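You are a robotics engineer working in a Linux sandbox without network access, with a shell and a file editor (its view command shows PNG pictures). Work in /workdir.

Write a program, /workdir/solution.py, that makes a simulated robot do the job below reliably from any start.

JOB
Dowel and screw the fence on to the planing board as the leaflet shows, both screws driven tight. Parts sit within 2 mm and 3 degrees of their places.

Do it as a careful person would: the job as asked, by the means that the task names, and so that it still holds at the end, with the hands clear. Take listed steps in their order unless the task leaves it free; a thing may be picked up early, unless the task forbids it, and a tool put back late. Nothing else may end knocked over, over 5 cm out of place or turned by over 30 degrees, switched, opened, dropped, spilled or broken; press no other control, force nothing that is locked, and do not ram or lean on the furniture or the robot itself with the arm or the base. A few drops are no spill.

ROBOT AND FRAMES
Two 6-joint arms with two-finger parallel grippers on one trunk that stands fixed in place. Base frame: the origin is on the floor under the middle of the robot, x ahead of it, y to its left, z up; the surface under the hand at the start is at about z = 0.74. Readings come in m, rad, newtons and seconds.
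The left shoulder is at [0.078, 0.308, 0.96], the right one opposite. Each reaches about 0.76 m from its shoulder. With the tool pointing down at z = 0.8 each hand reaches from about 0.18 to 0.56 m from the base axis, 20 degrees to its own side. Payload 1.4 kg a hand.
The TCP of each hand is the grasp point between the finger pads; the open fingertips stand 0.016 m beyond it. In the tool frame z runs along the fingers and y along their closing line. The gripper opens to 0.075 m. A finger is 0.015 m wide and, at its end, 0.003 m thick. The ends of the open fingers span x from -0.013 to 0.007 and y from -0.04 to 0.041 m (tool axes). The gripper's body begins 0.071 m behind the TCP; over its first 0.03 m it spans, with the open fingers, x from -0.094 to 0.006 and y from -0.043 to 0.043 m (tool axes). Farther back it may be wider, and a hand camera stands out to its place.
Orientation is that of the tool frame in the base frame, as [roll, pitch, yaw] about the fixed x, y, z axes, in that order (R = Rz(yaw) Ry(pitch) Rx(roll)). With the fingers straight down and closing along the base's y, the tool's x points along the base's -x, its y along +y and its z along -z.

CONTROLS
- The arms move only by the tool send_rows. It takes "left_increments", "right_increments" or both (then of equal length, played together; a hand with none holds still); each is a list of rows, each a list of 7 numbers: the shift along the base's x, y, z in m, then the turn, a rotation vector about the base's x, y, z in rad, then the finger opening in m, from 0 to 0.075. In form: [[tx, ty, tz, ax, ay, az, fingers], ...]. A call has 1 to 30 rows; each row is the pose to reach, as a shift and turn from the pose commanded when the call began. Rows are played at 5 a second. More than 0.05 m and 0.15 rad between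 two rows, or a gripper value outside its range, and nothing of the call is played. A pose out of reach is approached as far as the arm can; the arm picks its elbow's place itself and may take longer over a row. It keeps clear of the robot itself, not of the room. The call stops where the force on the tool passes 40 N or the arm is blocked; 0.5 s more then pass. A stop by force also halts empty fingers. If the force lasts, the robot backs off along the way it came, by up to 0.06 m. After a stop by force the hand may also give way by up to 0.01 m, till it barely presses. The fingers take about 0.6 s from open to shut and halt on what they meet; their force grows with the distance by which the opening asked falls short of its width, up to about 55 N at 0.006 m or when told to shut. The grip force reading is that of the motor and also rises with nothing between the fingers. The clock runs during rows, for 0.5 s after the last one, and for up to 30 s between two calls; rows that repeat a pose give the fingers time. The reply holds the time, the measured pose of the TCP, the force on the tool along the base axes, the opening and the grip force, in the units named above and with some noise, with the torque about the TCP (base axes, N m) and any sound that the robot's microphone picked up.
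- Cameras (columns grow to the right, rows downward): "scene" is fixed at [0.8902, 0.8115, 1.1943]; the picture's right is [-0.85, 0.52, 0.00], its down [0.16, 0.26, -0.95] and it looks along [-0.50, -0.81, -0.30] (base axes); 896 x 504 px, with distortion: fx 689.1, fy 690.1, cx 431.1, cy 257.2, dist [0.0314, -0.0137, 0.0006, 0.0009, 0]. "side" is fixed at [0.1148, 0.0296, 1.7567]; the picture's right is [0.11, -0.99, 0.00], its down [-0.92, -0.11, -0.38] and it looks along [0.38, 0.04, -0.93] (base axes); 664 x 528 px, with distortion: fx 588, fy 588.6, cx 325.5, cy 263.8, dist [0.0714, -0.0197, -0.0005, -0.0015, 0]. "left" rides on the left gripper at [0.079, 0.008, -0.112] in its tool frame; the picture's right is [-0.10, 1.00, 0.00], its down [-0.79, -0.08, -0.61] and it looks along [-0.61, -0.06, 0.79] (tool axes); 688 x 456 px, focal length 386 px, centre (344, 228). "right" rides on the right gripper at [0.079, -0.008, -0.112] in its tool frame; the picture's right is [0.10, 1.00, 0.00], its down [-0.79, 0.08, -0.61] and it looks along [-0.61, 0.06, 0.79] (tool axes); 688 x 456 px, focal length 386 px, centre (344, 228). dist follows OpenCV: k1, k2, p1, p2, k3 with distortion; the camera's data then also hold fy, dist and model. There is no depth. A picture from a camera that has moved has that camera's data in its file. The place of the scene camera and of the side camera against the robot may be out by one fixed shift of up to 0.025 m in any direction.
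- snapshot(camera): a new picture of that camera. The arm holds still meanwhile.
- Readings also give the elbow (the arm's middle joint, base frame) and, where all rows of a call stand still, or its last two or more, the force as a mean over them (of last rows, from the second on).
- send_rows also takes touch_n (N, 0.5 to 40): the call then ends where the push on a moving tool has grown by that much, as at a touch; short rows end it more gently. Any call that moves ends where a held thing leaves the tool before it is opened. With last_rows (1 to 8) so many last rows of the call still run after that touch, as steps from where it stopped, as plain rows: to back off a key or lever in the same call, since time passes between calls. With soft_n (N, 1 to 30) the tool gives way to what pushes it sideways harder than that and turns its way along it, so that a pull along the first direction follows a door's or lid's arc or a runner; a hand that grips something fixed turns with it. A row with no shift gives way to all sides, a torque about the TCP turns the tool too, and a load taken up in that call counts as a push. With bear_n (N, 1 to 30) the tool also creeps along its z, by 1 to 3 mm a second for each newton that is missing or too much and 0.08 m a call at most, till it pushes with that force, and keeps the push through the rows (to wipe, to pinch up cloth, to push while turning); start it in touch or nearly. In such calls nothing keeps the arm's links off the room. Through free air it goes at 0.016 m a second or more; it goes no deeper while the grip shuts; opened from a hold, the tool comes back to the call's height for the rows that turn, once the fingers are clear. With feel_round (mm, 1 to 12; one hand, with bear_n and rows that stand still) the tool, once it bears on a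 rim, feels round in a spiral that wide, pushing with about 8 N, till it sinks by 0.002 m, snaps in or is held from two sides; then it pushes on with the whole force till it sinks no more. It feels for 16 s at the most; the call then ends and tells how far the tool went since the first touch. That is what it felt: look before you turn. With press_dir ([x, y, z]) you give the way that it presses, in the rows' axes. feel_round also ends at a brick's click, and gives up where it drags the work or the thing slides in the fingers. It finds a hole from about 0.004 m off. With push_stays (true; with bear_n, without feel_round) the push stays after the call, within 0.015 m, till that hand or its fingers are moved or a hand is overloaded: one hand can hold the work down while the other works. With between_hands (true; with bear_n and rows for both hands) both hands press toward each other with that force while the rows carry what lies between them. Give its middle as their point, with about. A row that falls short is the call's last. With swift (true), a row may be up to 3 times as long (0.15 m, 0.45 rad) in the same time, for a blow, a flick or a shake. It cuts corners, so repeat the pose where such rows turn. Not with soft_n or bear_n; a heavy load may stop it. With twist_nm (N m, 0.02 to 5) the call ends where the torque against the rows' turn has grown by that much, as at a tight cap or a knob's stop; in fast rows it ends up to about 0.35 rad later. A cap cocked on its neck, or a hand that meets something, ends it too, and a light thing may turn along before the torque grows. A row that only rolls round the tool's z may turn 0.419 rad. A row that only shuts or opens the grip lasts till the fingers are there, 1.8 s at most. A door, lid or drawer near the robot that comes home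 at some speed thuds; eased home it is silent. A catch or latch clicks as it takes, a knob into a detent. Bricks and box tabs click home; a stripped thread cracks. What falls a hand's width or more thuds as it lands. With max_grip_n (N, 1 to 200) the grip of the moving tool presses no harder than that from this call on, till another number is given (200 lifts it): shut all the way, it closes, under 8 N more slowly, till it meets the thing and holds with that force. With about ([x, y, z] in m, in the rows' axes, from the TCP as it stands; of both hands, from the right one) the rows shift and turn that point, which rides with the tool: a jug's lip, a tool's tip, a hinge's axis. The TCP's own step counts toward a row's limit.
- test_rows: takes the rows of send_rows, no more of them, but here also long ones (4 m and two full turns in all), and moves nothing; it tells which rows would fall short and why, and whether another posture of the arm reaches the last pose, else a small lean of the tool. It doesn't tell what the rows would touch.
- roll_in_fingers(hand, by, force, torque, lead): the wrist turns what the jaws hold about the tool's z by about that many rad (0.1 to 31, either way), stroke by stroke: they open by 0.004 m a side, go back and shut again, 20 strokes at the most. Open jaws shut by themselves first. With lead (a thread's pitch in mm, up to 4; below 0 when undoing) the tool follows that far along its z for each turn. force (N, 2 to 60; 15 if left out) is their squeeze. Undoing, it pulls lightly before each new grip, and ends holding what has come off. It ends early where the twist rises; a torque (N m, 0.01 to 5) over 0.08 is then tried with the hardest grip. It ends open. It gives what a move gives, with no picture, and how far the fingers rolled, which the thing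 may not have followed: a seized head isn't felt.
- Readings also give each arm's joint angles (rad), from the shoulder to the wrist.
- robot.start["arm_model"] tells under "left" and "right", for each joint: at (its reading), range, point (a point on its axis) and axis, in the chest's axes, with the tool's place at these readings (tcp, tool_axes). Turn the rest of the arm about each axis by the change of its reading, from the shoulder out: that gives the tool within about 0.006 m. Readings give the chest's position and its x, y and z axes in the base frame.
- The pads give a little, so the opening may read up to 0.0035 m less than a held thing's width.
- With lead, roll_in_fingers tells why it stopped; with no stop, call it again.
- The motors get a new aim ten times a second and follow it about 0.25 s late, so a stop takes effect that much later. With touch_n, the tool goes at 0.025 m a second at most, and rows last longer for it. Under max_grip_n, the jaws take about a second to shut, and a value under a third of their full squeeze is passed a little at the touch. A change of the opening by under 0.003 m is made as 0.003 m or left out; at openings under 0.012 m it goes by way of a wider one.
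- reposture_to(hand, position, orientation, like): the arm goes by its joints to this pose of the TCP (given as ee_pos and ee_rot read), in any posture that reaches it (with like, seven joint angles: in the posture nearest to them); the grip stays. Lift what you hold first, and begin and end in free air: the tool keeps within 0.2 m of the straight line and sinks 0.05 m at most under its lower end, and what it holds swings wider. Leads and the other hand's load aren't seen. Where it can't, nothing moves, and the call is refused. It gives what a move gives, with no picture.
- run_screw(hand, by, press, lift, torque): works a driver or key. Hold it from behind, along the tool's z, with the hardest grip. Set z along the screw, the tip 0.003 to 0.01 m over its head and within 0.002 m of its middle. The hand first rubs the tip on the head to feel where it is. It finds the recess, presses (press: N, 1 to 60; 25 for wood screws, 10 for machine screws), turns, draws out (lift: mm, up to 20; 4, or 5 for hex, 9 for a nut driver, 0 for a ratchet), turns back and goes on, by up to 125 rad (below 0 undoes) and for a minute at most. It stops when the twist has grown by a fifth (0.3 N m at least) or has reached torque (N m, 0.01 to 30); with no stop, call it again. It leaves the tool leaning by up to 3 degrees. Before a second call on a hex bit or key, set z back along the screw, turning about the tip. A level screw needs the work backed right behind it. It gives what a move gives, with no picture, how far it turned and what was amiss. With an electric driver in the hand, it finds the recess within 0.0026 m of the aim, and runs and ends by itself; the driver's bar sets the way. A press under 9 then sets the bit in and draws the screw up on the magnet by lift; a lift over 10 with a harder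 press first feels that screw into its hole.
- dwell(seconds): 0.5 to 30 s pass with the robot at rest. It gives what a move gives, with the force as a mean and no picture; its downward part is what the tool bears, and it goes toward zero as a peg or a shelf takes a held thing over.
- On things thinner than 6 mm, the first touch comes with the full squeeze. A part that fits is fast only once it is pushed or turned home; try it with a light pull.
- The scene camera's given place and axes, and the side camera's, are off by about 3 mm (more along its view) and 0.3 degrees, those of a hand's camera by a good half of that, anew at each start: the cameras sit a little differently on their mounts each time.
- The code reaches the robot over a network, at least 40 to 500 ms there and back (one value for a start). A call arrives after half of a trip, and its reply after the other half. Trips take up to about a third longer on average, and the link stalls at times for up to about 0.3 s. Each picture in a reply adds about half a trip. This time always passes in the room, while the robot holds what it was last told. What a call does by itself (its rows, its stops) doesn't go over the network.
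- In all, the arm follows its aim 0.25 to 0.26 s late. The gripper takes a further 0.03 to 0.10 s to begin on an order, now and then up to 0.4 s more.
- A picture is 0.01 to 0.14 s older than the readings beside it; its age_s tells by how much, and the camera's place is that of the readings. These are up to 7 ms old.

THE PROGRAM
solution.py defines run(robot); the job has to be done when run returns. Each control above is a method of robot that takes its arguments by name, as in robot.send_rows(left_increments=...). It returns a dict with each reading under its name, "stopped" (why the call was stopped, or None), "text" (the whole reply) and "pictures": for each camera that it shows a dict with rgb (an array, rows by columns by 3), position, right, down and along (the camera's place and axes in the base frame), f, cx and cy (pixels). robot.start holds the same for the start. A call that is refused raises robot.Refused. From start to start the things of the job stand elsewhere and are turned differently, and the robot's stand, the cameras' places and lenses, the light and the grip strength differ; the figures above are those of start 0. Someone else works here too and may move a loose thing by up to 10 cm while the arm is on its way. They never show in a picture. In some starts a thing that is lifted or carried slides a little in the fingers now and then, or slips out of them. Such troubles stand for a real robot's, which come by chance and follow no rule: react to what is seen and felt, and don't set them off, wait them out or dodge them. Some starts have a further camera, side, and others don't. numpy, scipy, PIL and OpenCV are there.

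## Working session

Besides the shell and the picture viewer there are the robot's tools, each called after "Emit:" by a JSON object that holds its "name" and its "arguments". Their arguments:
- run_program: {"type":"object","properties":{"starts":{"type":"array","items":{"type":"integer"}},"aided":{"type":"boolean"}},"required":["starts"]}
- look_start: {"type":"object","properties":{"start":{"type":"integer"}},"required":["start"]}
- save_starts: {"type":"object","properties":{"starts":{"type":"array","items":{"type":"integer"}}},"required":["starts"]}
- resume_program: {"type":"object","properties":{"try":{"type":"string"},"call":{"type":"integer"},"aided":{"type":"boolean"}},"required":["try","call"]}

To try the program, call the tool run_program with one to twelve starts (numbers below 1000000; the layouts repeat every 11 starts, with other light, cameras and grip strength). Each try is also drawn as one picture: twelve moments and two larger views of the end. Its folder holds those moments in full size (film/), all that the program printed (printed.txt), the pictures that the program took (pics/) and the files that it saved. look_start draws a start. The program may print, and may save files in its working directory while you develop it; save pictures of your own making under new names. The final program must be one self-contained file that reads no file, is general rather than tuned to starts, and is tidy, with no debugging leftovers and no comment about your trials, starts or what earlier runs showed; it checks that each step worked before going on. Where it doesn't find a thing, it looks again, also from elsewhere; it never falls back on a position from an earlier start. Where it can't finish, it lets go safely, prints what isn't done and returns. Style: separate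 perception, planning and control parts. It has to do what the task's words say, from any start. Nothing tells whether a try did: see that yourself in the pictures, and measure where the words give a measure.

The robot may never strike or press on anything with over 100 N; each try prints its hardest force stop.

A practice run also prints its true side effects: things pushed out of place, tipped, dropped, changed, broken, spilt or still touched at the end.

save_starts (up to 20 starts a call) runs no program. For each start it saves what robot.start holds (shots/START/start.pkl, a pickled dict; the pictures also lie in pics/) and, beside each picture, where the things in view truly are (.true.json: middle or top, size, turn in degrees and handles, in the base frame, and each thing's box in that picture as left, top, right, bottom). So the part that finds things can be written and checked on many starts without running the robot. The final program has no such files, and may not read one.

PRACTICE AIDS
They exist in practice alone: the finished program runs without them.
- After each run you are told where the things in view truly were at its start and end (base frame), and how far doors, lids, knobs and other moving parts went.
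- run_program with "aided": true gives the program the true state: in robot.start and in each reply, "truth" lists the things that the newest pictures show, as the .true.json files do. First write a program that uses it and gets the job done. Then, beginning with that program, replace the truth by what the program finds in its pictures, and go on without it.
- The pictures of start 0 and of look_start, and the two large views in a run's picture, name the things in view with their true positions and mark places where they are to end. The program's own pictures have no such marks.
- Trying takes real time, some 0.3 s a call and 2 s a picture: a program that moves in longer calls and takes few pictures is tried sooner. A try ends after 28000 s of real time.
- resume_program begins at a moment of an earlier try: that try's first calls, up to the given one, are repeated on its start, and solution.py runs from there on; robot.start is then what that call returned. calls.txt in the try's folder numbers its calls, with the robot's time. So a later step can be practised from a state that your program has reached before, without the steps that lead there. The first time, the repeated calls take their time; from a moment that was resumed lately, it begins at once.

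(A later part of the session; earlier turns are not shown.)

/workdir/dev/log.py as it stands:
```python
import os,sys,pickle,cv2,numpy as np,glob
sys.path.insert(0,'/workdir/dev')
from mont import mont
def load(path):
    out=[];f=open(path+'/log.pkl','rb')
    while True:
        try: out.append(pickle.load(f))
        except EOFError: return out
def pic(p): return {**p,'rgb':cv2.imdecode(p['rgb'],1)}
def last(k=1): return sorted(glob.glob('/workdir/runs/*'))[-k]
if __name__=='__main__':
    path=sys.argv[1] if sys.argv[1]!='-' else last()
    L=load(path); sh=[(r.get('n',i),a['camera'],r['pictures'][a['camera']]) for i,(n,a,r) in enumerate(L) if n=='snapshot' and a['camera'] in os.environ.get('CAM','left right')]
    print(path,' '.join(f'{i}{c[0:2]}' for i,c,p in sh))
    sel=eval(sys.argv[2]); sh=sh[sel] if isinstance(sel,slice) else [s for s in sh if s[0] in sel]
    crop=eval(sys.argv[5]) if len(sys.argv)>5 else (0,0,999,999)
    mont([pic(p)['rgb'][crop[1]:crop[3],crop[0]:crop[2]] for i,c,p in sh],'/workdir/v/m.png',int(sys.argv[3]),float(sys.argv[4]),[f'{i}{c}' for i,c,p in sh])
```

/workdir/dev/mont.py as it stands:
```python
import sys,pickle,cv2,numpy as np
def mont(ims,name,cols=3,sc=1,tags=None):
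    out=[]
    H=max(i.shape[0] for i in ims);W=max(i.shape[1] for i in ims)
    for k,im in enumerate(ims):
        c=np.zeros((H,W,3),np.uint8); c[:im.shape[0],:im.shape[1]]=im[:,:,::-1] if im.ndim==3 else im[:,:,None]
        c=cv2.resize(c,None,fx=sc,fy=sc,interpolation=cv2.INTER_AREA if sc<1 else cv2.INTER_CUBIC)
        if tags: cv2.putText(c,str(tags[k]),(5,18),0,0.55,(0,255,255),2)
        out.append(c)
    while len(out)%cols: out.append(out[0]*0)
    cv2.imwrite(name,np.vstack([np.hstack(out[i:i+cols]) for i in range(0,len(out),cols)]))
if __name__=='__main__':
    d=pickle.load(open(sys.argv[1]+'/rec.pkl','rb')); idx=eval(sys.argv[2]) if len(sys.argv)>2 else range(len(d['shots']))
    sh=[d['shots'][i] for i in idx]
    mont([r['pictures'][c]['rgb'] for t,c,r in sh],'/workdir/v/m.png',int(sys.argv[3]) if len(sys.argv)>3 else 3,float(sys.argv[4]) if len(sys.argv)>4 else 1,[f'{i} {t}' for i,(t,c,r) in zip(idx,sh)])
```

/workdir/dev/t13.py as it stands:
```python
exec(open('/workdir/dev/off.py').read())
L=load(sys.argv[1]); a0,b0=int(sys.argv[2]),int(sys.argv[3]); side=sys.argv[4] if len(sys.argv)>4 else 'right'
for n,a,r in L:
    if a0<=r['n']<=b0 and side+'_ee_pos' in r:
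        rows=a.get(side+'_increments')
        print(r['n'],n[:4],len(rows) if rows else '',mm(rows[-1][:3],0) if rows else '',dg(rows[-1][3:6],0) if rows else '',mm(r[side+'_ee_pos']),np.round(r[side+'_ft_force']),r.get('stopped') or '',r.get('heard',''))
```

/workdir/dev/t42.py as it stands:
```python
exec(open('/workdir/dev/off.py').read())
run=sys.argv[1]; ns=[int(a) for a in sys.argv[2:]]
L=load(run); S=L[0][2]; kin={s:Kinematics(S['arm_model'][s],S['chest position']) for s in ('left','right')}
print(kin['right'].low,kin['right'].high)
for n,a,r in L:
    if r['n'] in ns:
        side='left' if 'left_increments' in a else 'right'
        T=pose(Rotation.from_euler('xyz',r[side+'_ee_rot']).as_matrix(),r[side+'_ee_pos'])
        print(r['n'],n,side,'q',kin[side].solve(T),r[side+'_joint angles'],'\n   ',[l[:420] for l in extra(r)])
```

View /workdir/v/m.png

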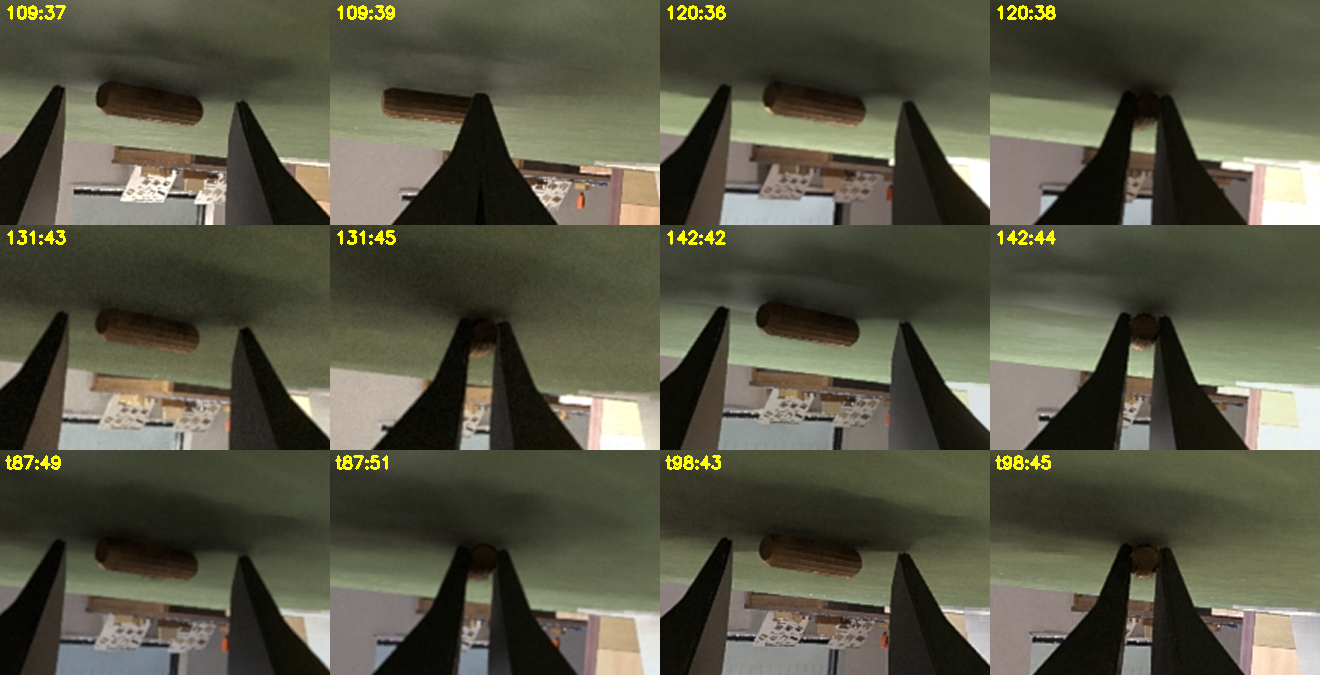

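```bash
cd /workdir; python3 dev/t13.py runs/067_start109 53 72; python3 dev/t42.py runs/067_start109 67 69 70 | cut -c1-250; python3 - <<'EOF'
import sys; sys.path.insert(0,'dev')
from log import load
import numpy as np
np.set_printoptions(precision=1,suppress=True,linewidth=150)
for n,a,r in load('runs/067_start109'):
    if r['n']==69:
        R=np.array(a['right_increments']); print(np.c_[R[:,:3]*1000,R[:,3:6]*57.3,R[:,6]*1000])
EOF
```

```text
54 send 28 [ 304.   60. -163.] [ 19. -45.  -2.] [728.5 -62.6 803.3] [-2. -1. -1.]  
56 send 30 [-322. -305.  184.] [-11.  37. -20.] [ 408.  -366.9  983.6] [ 1.  0. -0.]  
57 send 5 [-95.  -8.   7.] [ 1.  7. -3.] [ 313.8 -376.6  990.4] [-0.  0.  1.]  
58 send    [ 313.7 -376.6  990.4] [-0.  1. -0.]  
60 send    [ 313.7 -376.6  990.4] [ 1. -1.  0.]  
62 send    [ 313.6 -376.6  990.4] [ 2. -0. -1.]  
63 send 15 [121.  90. -14.] [ 2. -8. 80.] [ 431.5 -289.   976.7] [-3.  0. -2.]  
65 send 9 [  1. 151. -14.] [ -6.   8. -40.] [ 431.6 -136.4  962.8] [-1.  0. -0.]  
67 send 23 [ 292.   71. -162.] [ 25. -41. -17.] [725.2 -64.6 801. ] [2. 0. 0.]  
69 send 13 [  5.  -2. -24.] [-0.  0.  1.] [723.7 -68.2 763.1] [ 7.  3. -2.] stopped in row 13 (right hand): the force on the tool passed its limit at 40 N (the readings are from after the stop); the commanded pose is now the measured one 
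70 repo    [727.7 -66.5 774.2] [-0.  0.  1.]  
71 send 30 [-261. -222.   41.] [-14.  66. -21.] [ 463.  -289.2  800.9] [ 4. -1. -0.]  
72 send 2 [-5.  0.  1.] [ 0.  1. -1.] [ 456.  -290.1  802.5] [-1.  1. -0.]  
[-2.5831 -1.5359  0.0349 -1.5359 -1.5359 -2.0595] [3.0194 2.0595 3.0543 1.5359 1.5359 2.0595]
67 send_rows right q (array([ 0.3181,  1.4168,  0.5094,  0.2372,  0.0965, -0.0087]), np.float64(0.004681614689060254)) [0.318, 1.412, 0.0, 0.522, 0.229, 1.475, -0.009] 
    []
69 send_rows right q (array([ 0.3099,  1.5076,  0.4612,  0.2154,  0.118 , -0.0264]), np.float64(0.003158500006875342)) [0.309, 1.504, 0.0, 0.469, 0.209, 1.452, -0.026] 
    ['stops so far: 1, the hardest at 40 N', 'stopped in row 13 (right hand): the force on the tool passed its limit at 40 N (the readings are from after the stop); the commanded pose is now the measured one']
70 reposture_to right q (array([ 0.3105,  1.4955,  0.4574,  0.2082,  0.1177, -0.0263]), np.float64(0.0030510568273985905)) [0.311, 1.494, 0.0, 0.461, 0.206, 1.452, -0.026] 
    ['stops so far: 1, the hardest at 40 N']
[[ -0.1  -0.2  -0.6  -0.1   0.1   0.1  46. ]
 [ -0.2  -0.7  -2.2  -0.5   0.2   0.5  46. ]
 [  0.2  -0.9  -4.3  -0.6   0.2   0.5  46. ]
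 [  0.8  -1.1  -6.6  -0.5   0.2   0.5  46. ]
 [  1.3  -1.3  -8.8  -0.5   0.2   0.6  46. ]
 [  1.8  -1.5 -11.   -0.5   0.2   0.6  46. ]
 [  2.4  -1.6 -13.2  -0.4   0.2   0.6  46. ]
 [  2.9  -1.8 -15.4  -0.4   0.2   0.6  46. ]
 [  3.4  -2.  -17.6  -0.4   0.2   0.6  46. ]
 [  4.   -2.2 -19.9  -0.3   0.2   0.7  46. ]
 [  4.5  -2.3 -22.1  -0.3   0.2   0.7  46. ]
 [  4.8  -2.4 -23.5  -0.3   0.2   0.7  46. ]
 [  4.9  -2.5 -23.9  -0.3   0.2   0.7  46. ]]
```

```bash
cd /workdir; wc -l src/*; grep -n "def dowel_grips" -A70 src/30_plan.py
```

```text
   165 src/00_head.py
   218 src/10_arm.py
   361 src/20_view.py
   388 src/22_things.py
   186 src/24_scene.py
   397 src/30_plan.py
   247 src/40_hand.py
   246 src/45_crew.py
   648 src/50_job.py
  2856 total
185:def dowel_grips(spaces, dowel):
186-    """Grips that carry a dowel as it lies: by its ends, or across it. A skewed grip swings it round as the fingers shut.
187-
188-    They squeeze gently, so that a dowel that is badly caught doesn't shoot away.
189-    """
190-    ways = [(turn, 0, 0, 0, 0.046, (0.026, 0.033), 1.5) for turn in (90, -90)]
191-    for turn, skew, side, offset in itertools.product((0, 180), range(-50, 51, 10), (0, -12, 12, -20, 20, -27, 27), (0, 0.007)):
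192-        if abs(skew) <= (30 if side or offset else 50):
193-            cost = abs(skew) / 12 + (side / 10) ** 2 + 100 * offset
194-            ways.append((turn, skew, side, offset, 0.024 + 0.024 * abs(np.sin(skew * DEG)), (0.004, 0.016), cost))
195-    grips = []
196-    for space, tilt, (turn, skew, side, offset, opening, holding, cost) in itertools.product(spaces, (-25, 0, 15, 30, 40, 45, 48, 51, 53), ways):
197-        rotation = aim(yaw_of(dowel) + (turn + skew) * DEG, tilt * DEG, side * DEG)
198-        ground = apply(dowel @ pose(rot_z(turn * DEG)), (-offset, 0, abs(rotation[2, 1]) * opening / 2 - DOWEL_RADIUS))
199-        grips.append(Grip(space, pinch(rotation, ground), opening, holding, cost + abs(tilt - 25) / 25,
200-                          squeeze=14, axis=int(abs(turn) != 90)))
201-    return ranked(grips)
202-
203-
204-def upright_grips(space, dowel):
205-    """Grips that hold a dowel by its rear half, so that the camera sees it end on and the wrist can set it upright."""
206-    ground = dowel[:3, 3] - UP * DOWEL_RADIUS
207-    return ranked(Grip(space, pinch(aim(yaw_of(dowel) + half, tilt * DEG), ground), 0.024, (0.004, 0.0095), abs(tilt - 58))
208-                  for half in (0, np.pi) for tilt in (58, 56))
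209-
210-
211-def centred(held, axis=1):
212-    """A thing's pose in the tool frame once the fingers have squared it up, squeezing it along one of its axes."""
213-    squeezed = held[:3, axis]
214-    return pose(turn_between(squeezed, np.array([0, np.sign(squeezed[1]), 0])) @ held[:3, :3], held[:3, 3] * (1, 0, 1))
215-
216-
217-def dowel_places(bed):
218-    """Places on the bed from which a dowel can be taken with the camera hanging over the bed's near edge."""
219-    return [bed @ flat_pose(-0.005, y, turn * DEG, BED_SIZE[2] + DOWEL_RADIUS)
220-            for turn in (0, 15, -15, 30, -30) for y in (0.03, 0.06, 0.0, 0.09)]
221-
222-
223-def roomiest(space, tools, opening, hover):
224-    """Of the poses that are allowed, the one farthest inside the workspace."""
225-    rooms = [min(space.room(tool), space.room(raised(tool, hover))) for tool in tools]
226-    for index in np.argsort(rooms)[::-1]:
227-        if space.allows(raised(tools[index], 0.003), opening, 0.004, hover):
228-            return tools[index]
229-    raise Trouble(f"the {space.hand.side} hand can't get there")
230-
231-
232-def upright_over(space, held, mouth):
233-    """The tool's pose with the held dowel upright and its end on a point."""
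234-    standing = [pose(rot_z(yaw) @ rot_y(np.pi / 2), mouth + UP * DOWEL_LENGTH / 2) for yaw in np.arange(0, 360, 5) * DEG]
235-    return roomiest(space, [frame @ inverse(held) for frame in standing], 0.026, 0.025)
236-
237-
238-def fingertips_on(space, point, proud):
239-    """The tool's pose with the shut fingers' end on a point. They lean a little, so that the push goes through the wrist."""
240-    leans = itertools.product((0, 20, -20, 45, -45, 65, -65, 90), range(0, 45, 5))
241-    for turn, tilt in sorted(leans, key=lambda lean: abs(lean[0]) / 45 + abs(lean[1] - 16) / 5):
242-        rotation = aim(space.bearing(point) + turn * DEG, tilt * DEG)
243-        tool = pose(rotation, point - rotation @ FINGER_END)
244-        if space.allows(raised(tool, proud), 0, 0.015, 0.02):
245-            return tool
246-    raise Trouble(f"the {space.hand.side} hand can't get there")
247-
248-
249-def fingertips_beside(space, goal, bed):
250-    """The tool's pose, turned as at the goal, with the shut fingers' end on the nearest free spot of the bed's top."""
251-    spots = apply(bed, patch(BED_STEP + 0.017, 0.08, -0.065, 0.0, BED_SIZE[2], 14))
252-    for shift in sorted(spots - apply(goal, FINGER_END), key=norm):
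253-        if space.allows(shifted(goal, shift + UP * 0.003), 0.012, 0.01, 0.025):
254-            return shifted(goal, shift)
255-    raise Trouble(f"the {space.hand.side} hand can't get there")
```

```bash
cd /workdir; sed -n 1,200p src/30_plan.py
```

```text
# =============================================================================
# Planning: room for the hands, routes, viewpoints and grips
# =============================================================================

@functools.lru_cache(maxsize=None)
def hand_points(opening):
    """Points on the hand's skin in the tool frame; all but the fingers' carry a margin."""
    points = []
    for z in (0.016, 0.012, 0.007, 0.0, -0.008, -0.016, -0.025, -0.034, -0.043, -0.052):
        thick, far = (np.interp(-z, -FINGER[:, 0], FINGER[:, k]) for k in (1, 2))
        points += [(x, sign * (opening / 2 + y), z)
                   for x in (FINGER_NEAR, (FINGER_NEAR + far) / 2, far) for y in (0, thick) for sign in (-1, 1)]
    wide = max(0.052, opening / 2 + 0.03)
    points += itertools.product(np.linspace(-0.096, 0.01, 5), np.linspace(-wide, wide, 7), (PALM, -0.104))
    ball = unit([way for way in itertools.product((-1, 0, 1), repeat=3) if any(way)])
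    points += list(CAMERA + 0.019 * ball + np.sign(ball) * (0, 0.008, 0)) + [(x, 0, -0.1) for x in (0.03, 0.05)]
    return np.array(points)


class Space:
    """Tells how clear a hand and what it holds would be of the things on the bench, and of the other arm at its work."""

    ARMS_APART, ROBOT_FRONT, LIMB = 0.025, 0.135, 9

    def __init__(self, hand, heights, wall, other=None):
        self.hand, self.calibration = hand, hand.calibration
        self.heights, self.wall = heights, wall
        self.wide = cv2.dilate(heights, cv2.getStructuringElement(cv2.MORPH_ELLIPSE, (37, 37)))
        self.others = np.zeros((1, 3)), np.zeros(1)
        if other:
            balls = [self._balls(other, raised(other.tool, height), other.asked, other.cargo) for height in (-0.04, 0, 0.03)]
            self.others = [np.concatenate(part) for part in zip(*balls)]

    @staticmethod
    def _above(heights, points):
        cells = np.clip(np.round(Plan.cells(points)).astype(int), 0, np.array(Plan.SHAPE) - 1)
        return float(np.min(points[:, 2] - TABLE - heights[cells[:, 0], cells[:, 1]]))

    def _balls(self, hand, tool, opening, cargo):
        """Centres and radii that cover an arm. The first few cover it from the elbow to the palm, with the wrist's motor."""
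        _, joints, axes = hand.arm.chain(hand.arm.joints(self.calibration.nominal(hand.side, tool)))
        limb = np.r_[np.linspace(joints[2], joints[3], 5), joints[4] + np.outer((0, 0.035, 0.068), axes[4]), apply(tool, [(-0.044, 0, -0.125)])]
        parts = np.r_[[(-0.044, 0, -0.075), (-0.012, 0, -0.03), (0, 0, 0.005), CAMERA], cargo[::4]]
        radii = np.r_[[0.05] * self.LIMB, 0.07, 0.03 + opening / 2, 0.015 + opening / 2, 0.025, np.full(len(cargo[::4]), 0.02)]
        return np.r_[limb, apply(tool, parts)], radii

    def clearance(self, tool, opening, cargo=np.zeros((0, 3))):
        centres, radii = self._balls(self.hand, tool, opening, cargo)
        apart = np.linalg.norm(centres[:, None] - self.others[0], axis=-1) - radii[:, None] - self.others[1]
        skin = apply(tool, np.r_[hand_points(round(opening, 3)), cargo])
        return min(self._above(self.heights, skin), self._above(self.wide, centres[:self.LIMB]) - 0.05,
                   apart.min() - self.ARMS_APART, skin[:, 0].min() - self.ROBOT_FRONT, np.min(centres[:, 1] - radii) - self.wall)

    def room(self, tool):
        return self.calibration.room(self.hand.side, tool)

    def allows(self, tool, opening, room=0.004, hover=HOVER):
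        """Whether the hand can come straight down to a pose at which it touches something."""
        return (min(self.room(tool), self.room(raised(tool, hover))) > room
                and min(self.clearance(raised(tool, height), opening) for height in (0, hover)) > -0.0015)

    def route(self, goal, opening):
        """A dense path to the goal, straight in the joints where that is clear and by detours where not; or None."""
        hand, arm = self.hand, self.hand.arm
        base = self.calibration.base(hand.side)
        opening = max(opening, hand.opening)

        def joints(tool):
            return np.clip(arm.joints(inverse(base) @ tool), arm.low + 0.04, arm.high - 0.04)

        ends = (hand.tool, goal)
        first, last = (arm.joints(inverse(base) @ tool) for tool in ends)
        spare = [self.clearance(tool, opening, hand.cargo) for tool in ends]
        random = np.random.default_rng(0)
        ways = [[first, last]]
        for lifts in itertools.product((0, 0.03, 0.07), repeat=2):
            inner = [joints(raised(tool, lift)) for tool, lift in zip(ends, lifts)]
            ways.append([first, *inner, last])
            for _ in range(25):
                via = np.clip((inner[0] + inner[1]) / 2 + random.normal(0, 0.35, 6), arm.low + 0.1, arm.high - 0.1)
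                via[2] = max(via[2], 0.5)
                ways.append([first, inner[0], via, inner[1], last])
        weights = np.array([3, 3, 2, 1, 1, 0.5])
        ways.sort(key=lambda way: np.linalg.norm(np.diff(way, axis=0) * weights, axis=1).sum())
        for way in ways:
            path = [base @ arm.forward(q) for a, b in zip(way, way[1:])
                    for q in np.linspace(a, b, 2 + int(norm((b - a) * weights) / 0.1))[1:]]
            if all(self.clearance(tool, opening, hand.cargo) > self._needed(tool, ends, spare) for tool in path):
                return path[:-1] + [goal]
        return None

    @staticmethod
    def _needed(tool, ends, spare):
        """The clearance wanted on the way; near its ends, no more than they have."""
        return min(0.022, *(own - 0.002 + 0.25 * max(0, gap(tool, end)[0] - 0.01) for end, own in zip(ends, spare)))

    def bearing(self, point):
        """The direction from the arm's base to a point."""
        way = point - self.hand.arm.base
        return np.arctan2(way[1], way[0])

    def turn(self, tool):
        """How far to the left of the arm's own direction the fingers point."""
        return wrap(np.arctan2(tool[1, 2], tool[0, 2]) - self.bearing(tool[:3, 3]))

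    def viewpoint(self, eye, points, distance, yaw, tilt, spots=((0, -0.33), (-0.5, -0.1), (0.5, -0.1), (-0.55, 0.2), (0.55, 0.2))):
        """A pose from which the camera sees the points, with about that yaw and tilt; or None. Eye is a view of its own."""
        middle, options = np.mean(points, 0), []
        for turn, lean, spot, farther in itertools.product(np.arange(-120, 121, 15) * DEG, np.arange(-35, 56, 10) * DEG,
                                                           spots, (1, 1.2, 1.5, 0.85)):
            rotation = aim(self.bearing(middle) + turn, lean)
            sight = eye.mount[:3, 3] + distance * farther * eye.mount[:3, :3] @ unit((*spot, 1))
            cost = abs(wrap(self.bearing(middle) + turn - yaw)) + 2 * abs(lean - tilt) + 1.5 * abs(farther - 1)
            options.append((cost, pose(rotation, middle - rotation @ sight)))
        best = (np.inf, None)
        for cost, tool in sorted(options, key=lambda option: option[0]):
            if cost >= best[0]:
                break
            if self.room(tool) > 0.008 and self.clearance(tool, 0) > 0.02:
                hidden = 1 - eye.shows(eye.project_held(apply(inverse(tool), points)), border=15).mean()
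                best = min(best, (cost + 4 * hidden, tool), key=lambda option: option[0])
        return best[1]

    def outlooks(self, eye, points, target):
        """Poses from which the camera sees the points from the side."""
        found = []
        for turn, lean, spot, distance in itertools.product(np.arange(-90, 91, 15) * DEG, np.arange(15, 56, 10) * DEG,
                                                            ((-0.45, -0.25), (0.45, -0.25)), (0.17, 0.2, 0.24, 0.28, 0.33, 0.39, 0.46)):
            rotation = aim(self.bearing(target) + turn, lean)
            ray = eye.mount[:3, :3] @ unit((*spot, 1))
            tool = pose(rotation, target - rotation @ (eye.mount[:3, 3] + distance * ray))
            if self.room(tool) > 0.008 and self.clearance(tool, 0) > 0.025:
                ray = rotation @ ray
                hidden = 1 - eye.shows(eye.project_held(apply(inverse(tool), points)), border=10).mean()
                found.append(Outlook(tool, np.arctan2(ray[1], ray[0]), distance * (1 + 3 * hidden + 2 * abs(ray[2] + 0.6))))
        return found


Outlook = collections.namedtuple("Outlook", "tool way error")


def best_outlook(outlooks, partners):
    """The outlook that fixes a point best together with one of the partners."""
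    (_, ways, errors), (_, other_ways, other_errors) = zip(*outlooks), zip(*partners)
    doubt = np.hypot.outer(errors, other_errors) / (np.abs(np.sin(np.subtract.outer(ways, other_ways))) + 1e-6)
    return outlooks[np.argmin(doubt.min(1) - 0.01 * np.array(errors))]


def pinch(rotation, point):
    """The tool's pose with its lowest fingertip corner at a point."""
    return pose(rotation, point - rotation @ lowest_corner(rotation))


def lowest_corner(rotation):
    return min((np.array([x, 0, 0.0168]) for x in (FINGER_NEAR, -0.002)), key=lambda corner: (rotation @ corner)[2])


class Grip:
    """A way to take a thing: the hand, the tool's pose, how wide it opens, and the opening's range when it holds."""

    def __init__(self, space, tool, opening, holding, cost=0.0, grounded=True, squeeze=HARDEST_GRIP, axis=1):
        self.space, self.hand, self.tool, self.squeeze, self.axis = space, space.hand, tool, squeeze, axis
        self.opening, self.holding, self.cost, self.grounded = opening, holding, cost, grounded

    def follow(self, before, after):
        """Moves the grip along with its thing. Tells whether it will still do."""
        self.tool = after @ inverse(before) @ self.tool
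        return gap(before, after)[0] < 0.015 and self.space.room(self.tool) > -0.002

    def feasible(self):
        return self.space.allows(self.tool, self.opening, 0.002)

    def rated(self):
        """Its cost, which rises toward the edge of the workspace, and where a grip like it has missed."""
        missed = sum(np.all(np.less(gap(self.tool, tool), (0.01, 6 * DEG))) for tool in self.hand.missed)
        return self.cost + 0.03 / (0.004 + max(0.0, self.space.room(self.tool))) + 1.5 * missed


def ranked(grips):
    return (grip for grip in sorted(grips, key=Grip.rated) if grip.feasible())


def dowel_grips(spaces, dowel):
    """Grips that carry a dowel as it lies: by its ends, or across it. A skewed grip swings it round as the fingers shut.

    They squeeze gently, so that a dowel that is badly caught doesn't shoot away.
    """
    ways = [(turn, 0, 0, 0, 0.046, (0.026, 0.033), 1.5) for turn in (90, -90)]
    for turn, skew, side, offset in itertools.product((0, 180), range(-50, 51, 10), (0, -12, 12, -20, 20, -27, 27), (0, 0.007)):
        if abs(skew) <= (30 if side or offset else 50):
            cost = abs(skew) / 12 + (side / 10) ** 2 + 100 * offset
            ways.append((turn, skew, side, offset, 0.024 + 0.024 * abs(np.sin(skew * DEG)), (0.004, 0.016), cost))
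    grips = []
    for space, tilt, (turn, skew, side, offset, opening, holding, cost) in itertools.product(spaces, (-25, 0, 15, 30, 40, 45, 48, 51, 53), ways):
        rotation = aim(yaw_of(dowel) + (turn + skew) * DEG, tilt * DEG, side * DEG)
        ground = apply(dowel @ pose(rot_z(turn * DEG)), (-offset, 0, abs(rotation[2, 1]) * opening / 2 - DOWEL_RADIUS))
        grips.append(Grip(space, pinch(rotation, ground), opening, holding, cost + abs(tilt - 25) / 25,
                          squeeze=14, axis=int(abs(turn) != 90)))
```

```bash
cd /workdir; sed -n 255,400p src/30_plan.py; cat src/45_crew.py
```

```text
    raise Trouble(f"the {space.hand.side} hand can't get there")


def stays_clear(space, fence, places):
    """Whether the fence has room to slide to these places."""
    taken = (space.heights > fence[2, 3] - TABLE + 0.013) & ~Plan.footprint(fence, FENCE_SIZE + 0.01)
    return not any(taken[Plan.footprint(place, FENCE_SIZE)].any() for place in places)


def swings_clear(space, fence, pivot, angle):
    return stays_clear(space, fence, [turn_about(pivot, rot_z(turn)) @ fence for turn in np.linspace(0, angle, 4)[1:]])


def fence_grips(spaces, fence):
    """Grips across the fence that will do to carry it. A skewed one swings it round as the fingers shut, so it needs room."""
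    level, grips = fence[2, 2] > 0.999, []
    for half, offset, skew in itertools.product((0, np.pi), (0, 0.02, 0.035, 0.05, -0.02, -0.035), (0, -12, 12, -22, 22, -30, 30)):
        frame = fence @ pose(rot_z(half)) @ pose(place=(-offset, 0, 0))
        if skew and not (level and swings_clear(spaces[0], fence, frame[:3, 3], skew * DEG)):
            continue
        for space, tilt, height, opening in itertools.product(spaces, (-20, 0, 10, 20, 30, 38, 44, 48, 52, 56), (0, 0.007),
                                                              (0.075,) if skew else (0.058, 0.05)):
            tool = frame @ pinch(aim(skew * DEG, tilt * DEG), np.array([0.008 * bool(skew), 0, height]))
            cost = 40 * abs(offset) + abs(tilt - 20) / 20 + abs(skew) / 10 + 100 * height + 0.6 * (opening < 0.055)
            if space.room(tool) > 0:
                grips.append(Grip(space, tool, opening, (0.035, 0.046), cost, grounded=level and not height))
    return ranked(grips)


def seating_grips(space, fence, seat):
    """Grips across the fence's middle, clear of its foot, with which the hand can also set it on its seat."""
    grips = []
    for half, tilt in itertools.product((0, np.pi), (0, 10, 20, 30)):
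        tool = fence @ pinch(aim(half, tilt * DEG), UP * 0.005)
        if any(space.room(seat @ pose(rot_z(turn)) @ inverse(fence) @ raised(tool, 0.02)) > 0.012 for turn in (0, np.pi)):
            grips.append(Grip(space, tool, 0.058, (0.035, 0.043), abs(tilt - 10) / 20, grounded=False))
    return ranked(grips)


def awkwardness(spaces, fence):
    """A cost for how far off the fence lies from an arm, and how far from pointing at it."""
    return min(7 * abs(wrap(yaw_of(fence) - space.bearing(fence[:3, 3]), np.pi))
               + 150 * max(0.0, norm((fence[:3, 3] - space.hand.arm.base)[:2]) - 0.64) for space in spaces)


Nudge = collections.namedtuple("Nudge", "hand path outcome dragging")


def fence_drags(spaces, fence, stroke=0.035):
    """Strokes that drag the fence toward an arm. The shut fingers hook over its far edge, or else bear on its top, where
    they slip a good deal. The hand is rolled, which lets it lie flatter and reach farther."""
    for space, along in itertools.product(spaces, (0, 0.045, -0.045)):
        middle = apply(fence, (along, 0, FENCE_SIZE[2]))
        inward = unit((space.hand.arm.base - middle) * (1, 1, 0))
        if fence[2, 2] < 0.999 or not stays_clear(space, fence, [shifted(fence, inward * stroke * share) for share in (0.5, 1)]):
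            continue
        edge = FENCE_SIZE[1] / 2 / max(0.5, abs(inward @ fence[:3, 1]))
        for (beyond, gain), tilt, roll in itertools.product(((edge + 0.008, 0.8), (edge - 0.008, 0.35), (0, 0.3)),
                                                            (45, 52, 58, 63), (-70, 70, -90, 90)):
            start = pinch(aim(space.bearing(middle), tilt * DEG) @ rot_z(roll * DEG), middle - inward * beyond)
            path = [start, shifted(start, inward * stroke)]
            if all(space.allows(raised(tool, -0.004), 0) for tool in path):
                yield Nudge(space.hand, path, shifted(fence, inward * stroke * gain), True)
                break


def fence_nudges(spaces, fence):
    """Pushes with the shut fingers against one end of the fence. It swings about a point beyond its middle, or about
    its other end where something is in the way there."""
    for end, side, swing in itertools.product((1, -1), (1, -1), (14, 26, 38)):
        angle = -end * side * swing * DEG
        pivots = apply(fence, np.outer((0.026, 0.05, 0.07), (-end, 0, 0)))
        pivot = next((pivot for pivot in pivots if swings_clear(spaces[0], fence, pivot, angle)), None)
        if pivot is not None and fence[2, 2] > 0.999:
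            turns = [turn_about(pivot, rot_z(turn)) for turn in np.linspace(0, angle, 6)]
            spot = (end * 0.06, side * FENCE_SIZE[1] / 2)
            yield from itertools.islice(pushes(spaces, fence, spot, side * fence[:3, 1], turns), 1)


def fence_slides(spaces, fence):
    """Pushes against one end face, which get the fence out of a tight spot."""
    for end, stroke in itertools.product((1, -1), (0.04, 0.07)):
        slides = [pose(place=-end * way * fence[:3, 0]) for way in np.linspace(0, stroke, 6)]
        if fence[2, 2] > 0.999 and stays_clear(spaces[0], fence, [slides[-1] @ fence]):
            yield from itertools.islice(pushes(spaces, fence, (end * FENCE_SIZE[0] / 2, 0), end * fence[:3, 0], slides), 1)


def pushes(spaces, fence, spot, outward, motions, margin=0.005):
    """The ways to push the fence, over a spot on its foot, along with these motions; the plainest first."""
    leans = [*itertools.product((0, -15, 15, -30, 30), (25, 35, 42, 48, 52, 55), (0, -15, 15, -28, 28), [0]),
             *itertools.product([0], (48, 54), [0], (-45, 45, -90, 90))]
    leans.sort(key=lambda lean: np.abs(lean).sum())
    for height, (turn, tilt, side, roll), space in itertools.product((0.01, 0.016), leans, spaces):
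        point = apply(fence, (*spot, height))
        rotation = aim(space.bearing(point) + turn * DEG, tilt * DEG, side * DEG) @ rot_z(roll * DEG)
        starts = (pinch(rotation, point + back * outward) for back in np.arange(margin, 0.035, 0.002))
        start = next((tool for tool in starts if space.room(tool) < 0
                      or outside_box(fence, FENCE_SIZE, apply(tool, hand_points(0))) > margin), None)
        if start is not None:
            contact = apply(start, lowest_corner(rotation)) - margin * outward
            path = [start] + [pinch(rotation, apply(motion, contact)) for motion in motions]
            if all(space.allows(tool, 0, 0.006) for tool in path):
                yield Nudge(space.hand, path, motions[-1] @ fence, False)


def fence_places(bed):
    return [bed @ flat_pose(0.025, y, turn * DEG, BED_SIZE[2])
            for turn in (0, 15, -15, 30, -30, 45, -45, 60, -60) for y in (0.04, 0.07)]


def both_ways(places):
    return [place @ pose(rot_z(turn)) for place in places for turn in (0, np.pi)]


def staging(grips, thing, places, onward):
    """The first grip that can put a thing at one of the places, from which there is a way onward; and that place."""
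    places = both_ways([place for place in places if onward(place)])
    for grip in grips:
        for place in places:
            if grip.space.allows(place @ inverse(centred(inverse(grip.tool) @ thing, grip.axis)), grip.opening, 0.012):
                return grip, place
    return None, None


def driver_grip(space, driver):
    """A grip on the driver's body from the side, since the wrist can't reach over it."""
    tool = pose(aim(yaw_of(driver), 62 * DEG), apply(driver, UP * DRIVER_GRIP))
    return Grip(space, tool, 0.075, (0.034, 0.047), grounded=False)


def bit_over(space, held, point, turn):
    """The tool's pose with the held driver upright and its bit on a point, the fingers turned from the arm by about that much."""
    tools = [pose(rot_z(yaw), point) @ inverse(held) for yaw in np.arange(0, 360, 5) * DEG]
    for tool in sorted(tools, key=lambda tool: abs(space.turn(tool) - turn)):
        if space.allows(tool, 0.042, 0.01, 0.05):
            return tool
    raise Trouble("the driver can't be brought there")


def upright(tool, held, point):
    """The pose nearest to the tool's that has the held driver upright and its bit on a point."""
    rotation = turn_between(tool[:3, :3] @ held[:3, 2], UP) @ tool[:3, :3]
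    return pose(rotation, point - rotation @ held[:3, 3])


# =============================================================================
# Control: both arms at the bench
# =============================================================================

class Crew:
    """Moves that keep clear of things; looking for things, taking them and putting them down."""

    BENCH = {"right": ((0.33, 0.62, -0.32, 0.10), (0.58, 0.80, -0.25, 0.12)),
             "left": ((0.33, 0.60, -0.05, 0.30), (0.55, 0.82, -0.10, 0.30))}

    def __init__(self, robot):
        self.link = Link(robot)
        arms = {side: Kinematics(robot.start["arm_model"][side], robot.start["chest position"]) for side in ("left", "right")}
        self.calibration = Calibration(arms)
        self.left, self.right = (Hand(self.link, side, arms[side], self.calibration) for side in arms)
        self.scene = Scene(self.calibration)
        self.eyes = {}

    def other(self, hand):
        return self.right if hand is self.left else self.left

    def space(self, hand, without=None):
        return Space(hand, self.scene.heights(without), self.scene.wall, self.other(hand))

    def spaces(self, without=None):
        """The room that each hand has while the other is parked."""
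        heights = self.scene.heights(without)
        return [Space(hand, heights, self.scene.wall) for hand in (self.right, self.left)]

    def move(self, hand, goal, opening=None, without=None):
        """Takes a hand to a pose, once the other one is out of its way."""
        self.park(self.other(hand))
        self._travel(hand, goal, opening, without)

    def _travel(self, hand, goal, opening=None, without=None):
        path = self.space(hand, without).route(goal, hand.asked if opening is None else opening)
        if path is None:
            raise Trouble(f"the {hand.side} arm has no clear way")
        hand.follow(path, opening)

    def park(self, hand):
        """Takes a hand aside. The driver, the one load with a weight, stays upright."""
        x, y, _ = hand.arm.base
        tilt, ahead, height = (62 * DEG, 0.34, 0.29) if hand.weight else (8 * DEG, 0.24, 0.25)
        goal = pose(aim(0, tilt), (x + ahead, y + 0.08 * np.sign(y), TABLE + height))
        if gap(hand.tool, goal)[0] > 0.04:
            self._travel(hand, goal)

    def look_at(self, hand, points, distance, turn=0.0, tilt=0.0):
        """A view of the points, with about that turn from the arm's own direction; None if the arm can't get one."""
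        self.park(self.other(hand))
        space = self.space(hand)
        goal = space.viewpoint(self.eyes[hand.side], points, distance, space.bearing(np.mean(points, 0)) + turn, tilt)
        path = None if goal is None else space.route(goal, 0)
        if path is None:
            return None
        hand.follow(path, 0)
        return hand.look()

    def find_parts(self):
        if not self.calibration.fingertips and self.scene[FENCE] is None:
            self._first_survey()
        self.scene.need(BLOCK)

    def _first_survey(self):
        """Finds the bed, calibrates both arms on it, and takes stock of the bench."""
        scene, views = self.scene, []

        def look(hand, points, distance, turn=0, tilt=0):
            view = self.look_at(hand, points, distance, turn * DEG, tilt * DEG)
            if view:
                scene.calibrate(view)
                views.append(view)

        for hand in (self.left, self.right):
            hand.grip(0)
            self.eyes[hand.side] = hand.look()
        scene.find_wall(self.eyes["right"])
        near, far = (patch(*area) for area in self.BENCH["right"])
        for hand, turn in ((self.right, 0), (self.right, 40), (self.right, -40), (self.left, 0)):
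            if scene[BED] is None:
                look(hand, near, 0.4, turn, -10)
        if scene[BED] is None:
            raise Trouble("the bed is not to be seen")
        look(self.right, patch(0.48, 0.68, -0.48, -0.2, TABLE + 0.07), 0.33, 20, 10)
        scene.take_stock(views, [BLOCK])
        look(self.right, far, 0.4, 0, 15)
        for hand, distance, wanted, angles in ((self.right, 0.25, 5, ((90, -30), (0, 30), (-90, -25), (45, 0), (-45, 0), (0, -20))),
                                               (self.left, 0.32, 2, ((10, -5), (-20, 35), (-30, 10), (30, 15), (0, 20)))):
            for index, (turn, tilt) in enumerate(angles):
                if index < len(angles) - 3 or self.calibration.count(hand.side) < wanted:
                    look(hand, scene.bed_points(), distance, turn, tilt)
        near, far = (patch(*area) for area in self.BENCH["left"])
        for points, distance, turn, tilt in ((near, 0.33, -60, -20), (near, 0.33, 30, -15), (far, 0.4, 0, 15), (far, 0.4, -50, 5)):
            look(self.left, points, distance, turn, tilt)
        for side in self.eyes:
            own = [view for view in views if view.side == side]
            pixel = find_fingertips(own) if len(own) > 2 else None
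            if pixel is not None:
                self.calibration.add_fingertips(own[0], pixel)
        scene.frames[BED.name] = flat_pose(*self.calibration.marks[-1])
        scene.take_stock(views, [FENCE, STAND, BLOCK])

    def survey(self, boxes, attempt, hands=None):
        """Looks the bench over again, each time from another side, and closer at what might be a missing box."""
        hands, turn = hands or (self.left, self.right), (0, 35, -35, 65, -65)[attempt % 5] * DEG
        views = [self.look_at(hand, patch(*area), 0.36, turn, 0) for hand in hands for area in self.BENCH[hand.side][::-1]]
        views = [view for view in views if view]
        for box in self.scene.take_stock(views, [BED, *boxes]):
            likely = [frame for frame in box.guesses(views) if any(box.recognised(view, frame) for view in views)]
            for frame in [frame for frame in likely if 0.3 < frame[0, 3] < 0.82][:2]:
                hand = min(hands, key=lambda hand: norm(frame[:3, 3] - hand.arm.base))
                view = self.look_at(hand, corners(frame, box.size), 0.3, turn, -10 * DEG)
                fit = view and box.search([view])
                if fit:
                    self.scene.place(box, fit.world)
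                    break

    def sight(self, hand, box, distance=0.28, tilt=-10 * DEG, turn=0.0):
        """Looks at a box from above, if need be from several sides; gives the view and the box's fit."""
        for aside, farther in ((0, 1), (50 * DEG, 1.3), (-50 * DEG, 1.3)):
            view = self.look_at(hand, corners(self.scene[box], box.size), distance * farther, turn + aside, tilt)
            fit = view and (box.spot(view, self.scene[box]) or box.search([view]))
            if fit:
                self.scene.place(box, fit.world)
                return view, fit
        raise Trouble(f"the {box.name} is not to be seen")

    def measure_twice(self, points, target, measure):
        """What a measure gives in two views of the left camera, whose lines of sight to the target lie well apart."""
        space, used, results = self.space(self.left), [], []
        outlooks = space.outlooks(self.eyes["left"], points, target)
        for _ in range(7):
            if not outlooks:
                break
            outlook = best_outlook(outlooks, used or outlooks)
            outlooks = [other for other in outlooks if gap(other.tool, outlook.tool)[0] > 0.05]
            path = space.route(outlook.tool, 0)
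            if path is not None:
                self.left.follow(path, 0)
                result = measure(self.left.look())
                note("outlook", dg(outlook.way, 0), round(outlook.error, 2), result is not None)
                if result is not None:
                    used.append(outlook)
                    results.append(result)
            if len(results) == 2:
                return results
        raise Trouble("the left camera doesn't find the work")

    def hover(self, grip, without):
        """Brings the open hand over a grip and gives its view from there."""
        self.move(grip.hand, raised(grip.tool, HOVER), grip.opening, without)
        return grip.hand.look()

    def take(self, grip, thing, skin, eye=None):
        """Comes down from the hover, shuts on a thing and lifts it.

        Where the bench is felt higher than was thought, a thing that an eye saw at a slant lies nearer to that eye.
        """
        hand, corner = grip.hand, lowest_corner(grip.tool[:3, :3])
        if grip.grounded:
            force = 1.5 + 10 * abs(grip.tool[2, 1])
            height = hand.touch(grip.tool, corner, 0.006, 0.0012, force)
            sight = UP if eye is None else eye - thing[:3, 3]
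            nearer = sight * (height - 0.0012) / sight[2]
            if norm(nearer[:2]) > 0.0025 and abs(height) < 0.0065:
                hand.lift(0.008)
                thing = shifted(thing, nearer)
                height = hand.touch(shifted(grip.tool, nearer), corner, 0.006, 0.0012, force)
                note("nearer", mm(nearer))
        else:
            free = hand.settle(raised(grip.tool, 0.014), 0.003, [corner]) and hand.settle(grip.tool, 0.001, [corner])
            height = 0.0 if free else HOVER
        width = hand.grip(0, grip.squeeze) if height < 0.006 else 0
        held = centred(inverse(hand.tool) @ raised(thing, height), grip.axis)
        note("take", hand.side, "height", mm(height), "width", mm(width))
        if not grip.holding[0] < width < grip.holding[1]:
            hand.missed.append(grip.tool)
            hand.grip(grip.opening)
            hand.lift(HOVER)
            raise Trouble("the grip missed")
        hand.cargo, hand.held = apply(held, skin), held
        hand.lift(HOVER)

    def put(self, hand, place, opening):
        """Sets the held thing down at a place and lets go of it."""
        tool = place @ inverse(hand.held)
        self.move(hand, raised(tool, HOVER))
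        height = hand.touch(tool, hand.held[:3, 3], 0.006, 0.003, 1.5)
        note("put", mm(height))
        self.release(hand, opening)

    def nudge(self, nudge, without):
        hand, start = nudge.hand, nudge.path[0]
        self.move(hand, raised(start, HOVER), 0, without)
        if nudge.dragging:
            hand.feel(start, FINGER_END, 0.008, 0.002)
            height = hand.press(start, FINGER_END, [5])
            hand.line(raised(nudge.path[-1], height - 0.001), step=0.006)
        else:
            hand.settle(raised(start, 0.018), 0.002, [FINGER_END])
            hand.settle(start, 0.002, [FINGER_END], tries=3)
            for tool in nudge.path[2:]:
                hand.line(tool, step=0.008)
            hand.line(shifted(nudge.path[-1], start[:3, 3] - nudge.path[1][:3, 3]))
        hand.lift(HOVER)

    def datum(self, hand, goal):
        """How high the fingertips find the bed's top to be, felt beside a goal above it."""
        beside = fingertips_beside(Space(hand, self.scene.heights(), self.scene.wall), goal, self.scene[BED])
        self.move(hand, raised(beside, 0.045), 0)
        hand.settle(raised(beside, 0.03), 0.003, [FINGER_END])
        height = hand.feel(beside, FINGER_END, 0.003, 0.002)
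        note("datum", mm(height))
        hand.lift(goal[2, 3] - beside[2, 3] + 0.026)
        return height

    def free(self, places):
        """After a mishap: takes both hands off the work, and sets what they still hold down at one of the places."""
        for hand in (self.right, self.left):
            if hand.held is not None and hand.opening < 0.002:
                hand.unload()
            if hand.adrift or self.space(hand).clearance(hand.tool, hand.opening, hand.cargo) < 0.015:
                hand.lift(HOVER)
            if hand.held is not None:
                self.park(self.other(hand))
                space = self.space(hand)
                opening = min(0.075, hand.opening + 0.018)
                fitting = (place for place in both_ways(places) if space.allows(place @ inverse(hand.held), opening))
                self.put(hand, next(fitting, flattened(hand.tool @ hand.held, places[0][2, 3])), opening)

    def withdraw(self):
        """Sets down what is still held, and takes both hands clear of the work."""
        if self.scene[BED] is not None and not self.right.weight:
            self.free(fence_places(self.scene[BED]) if self.scene[FENCE] is None else dowel_places(self.scene[BED]))
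        for hand in (self.left, self.right):
            self.park(hand)

    @staticmethod
    def release(hand, opening):
        hand.unload()
        hand.play([hand.command] * 2, min(opening, hand.opening + 0.006))
        hand.grip(opening)
        hand.lift(HOVER)
```

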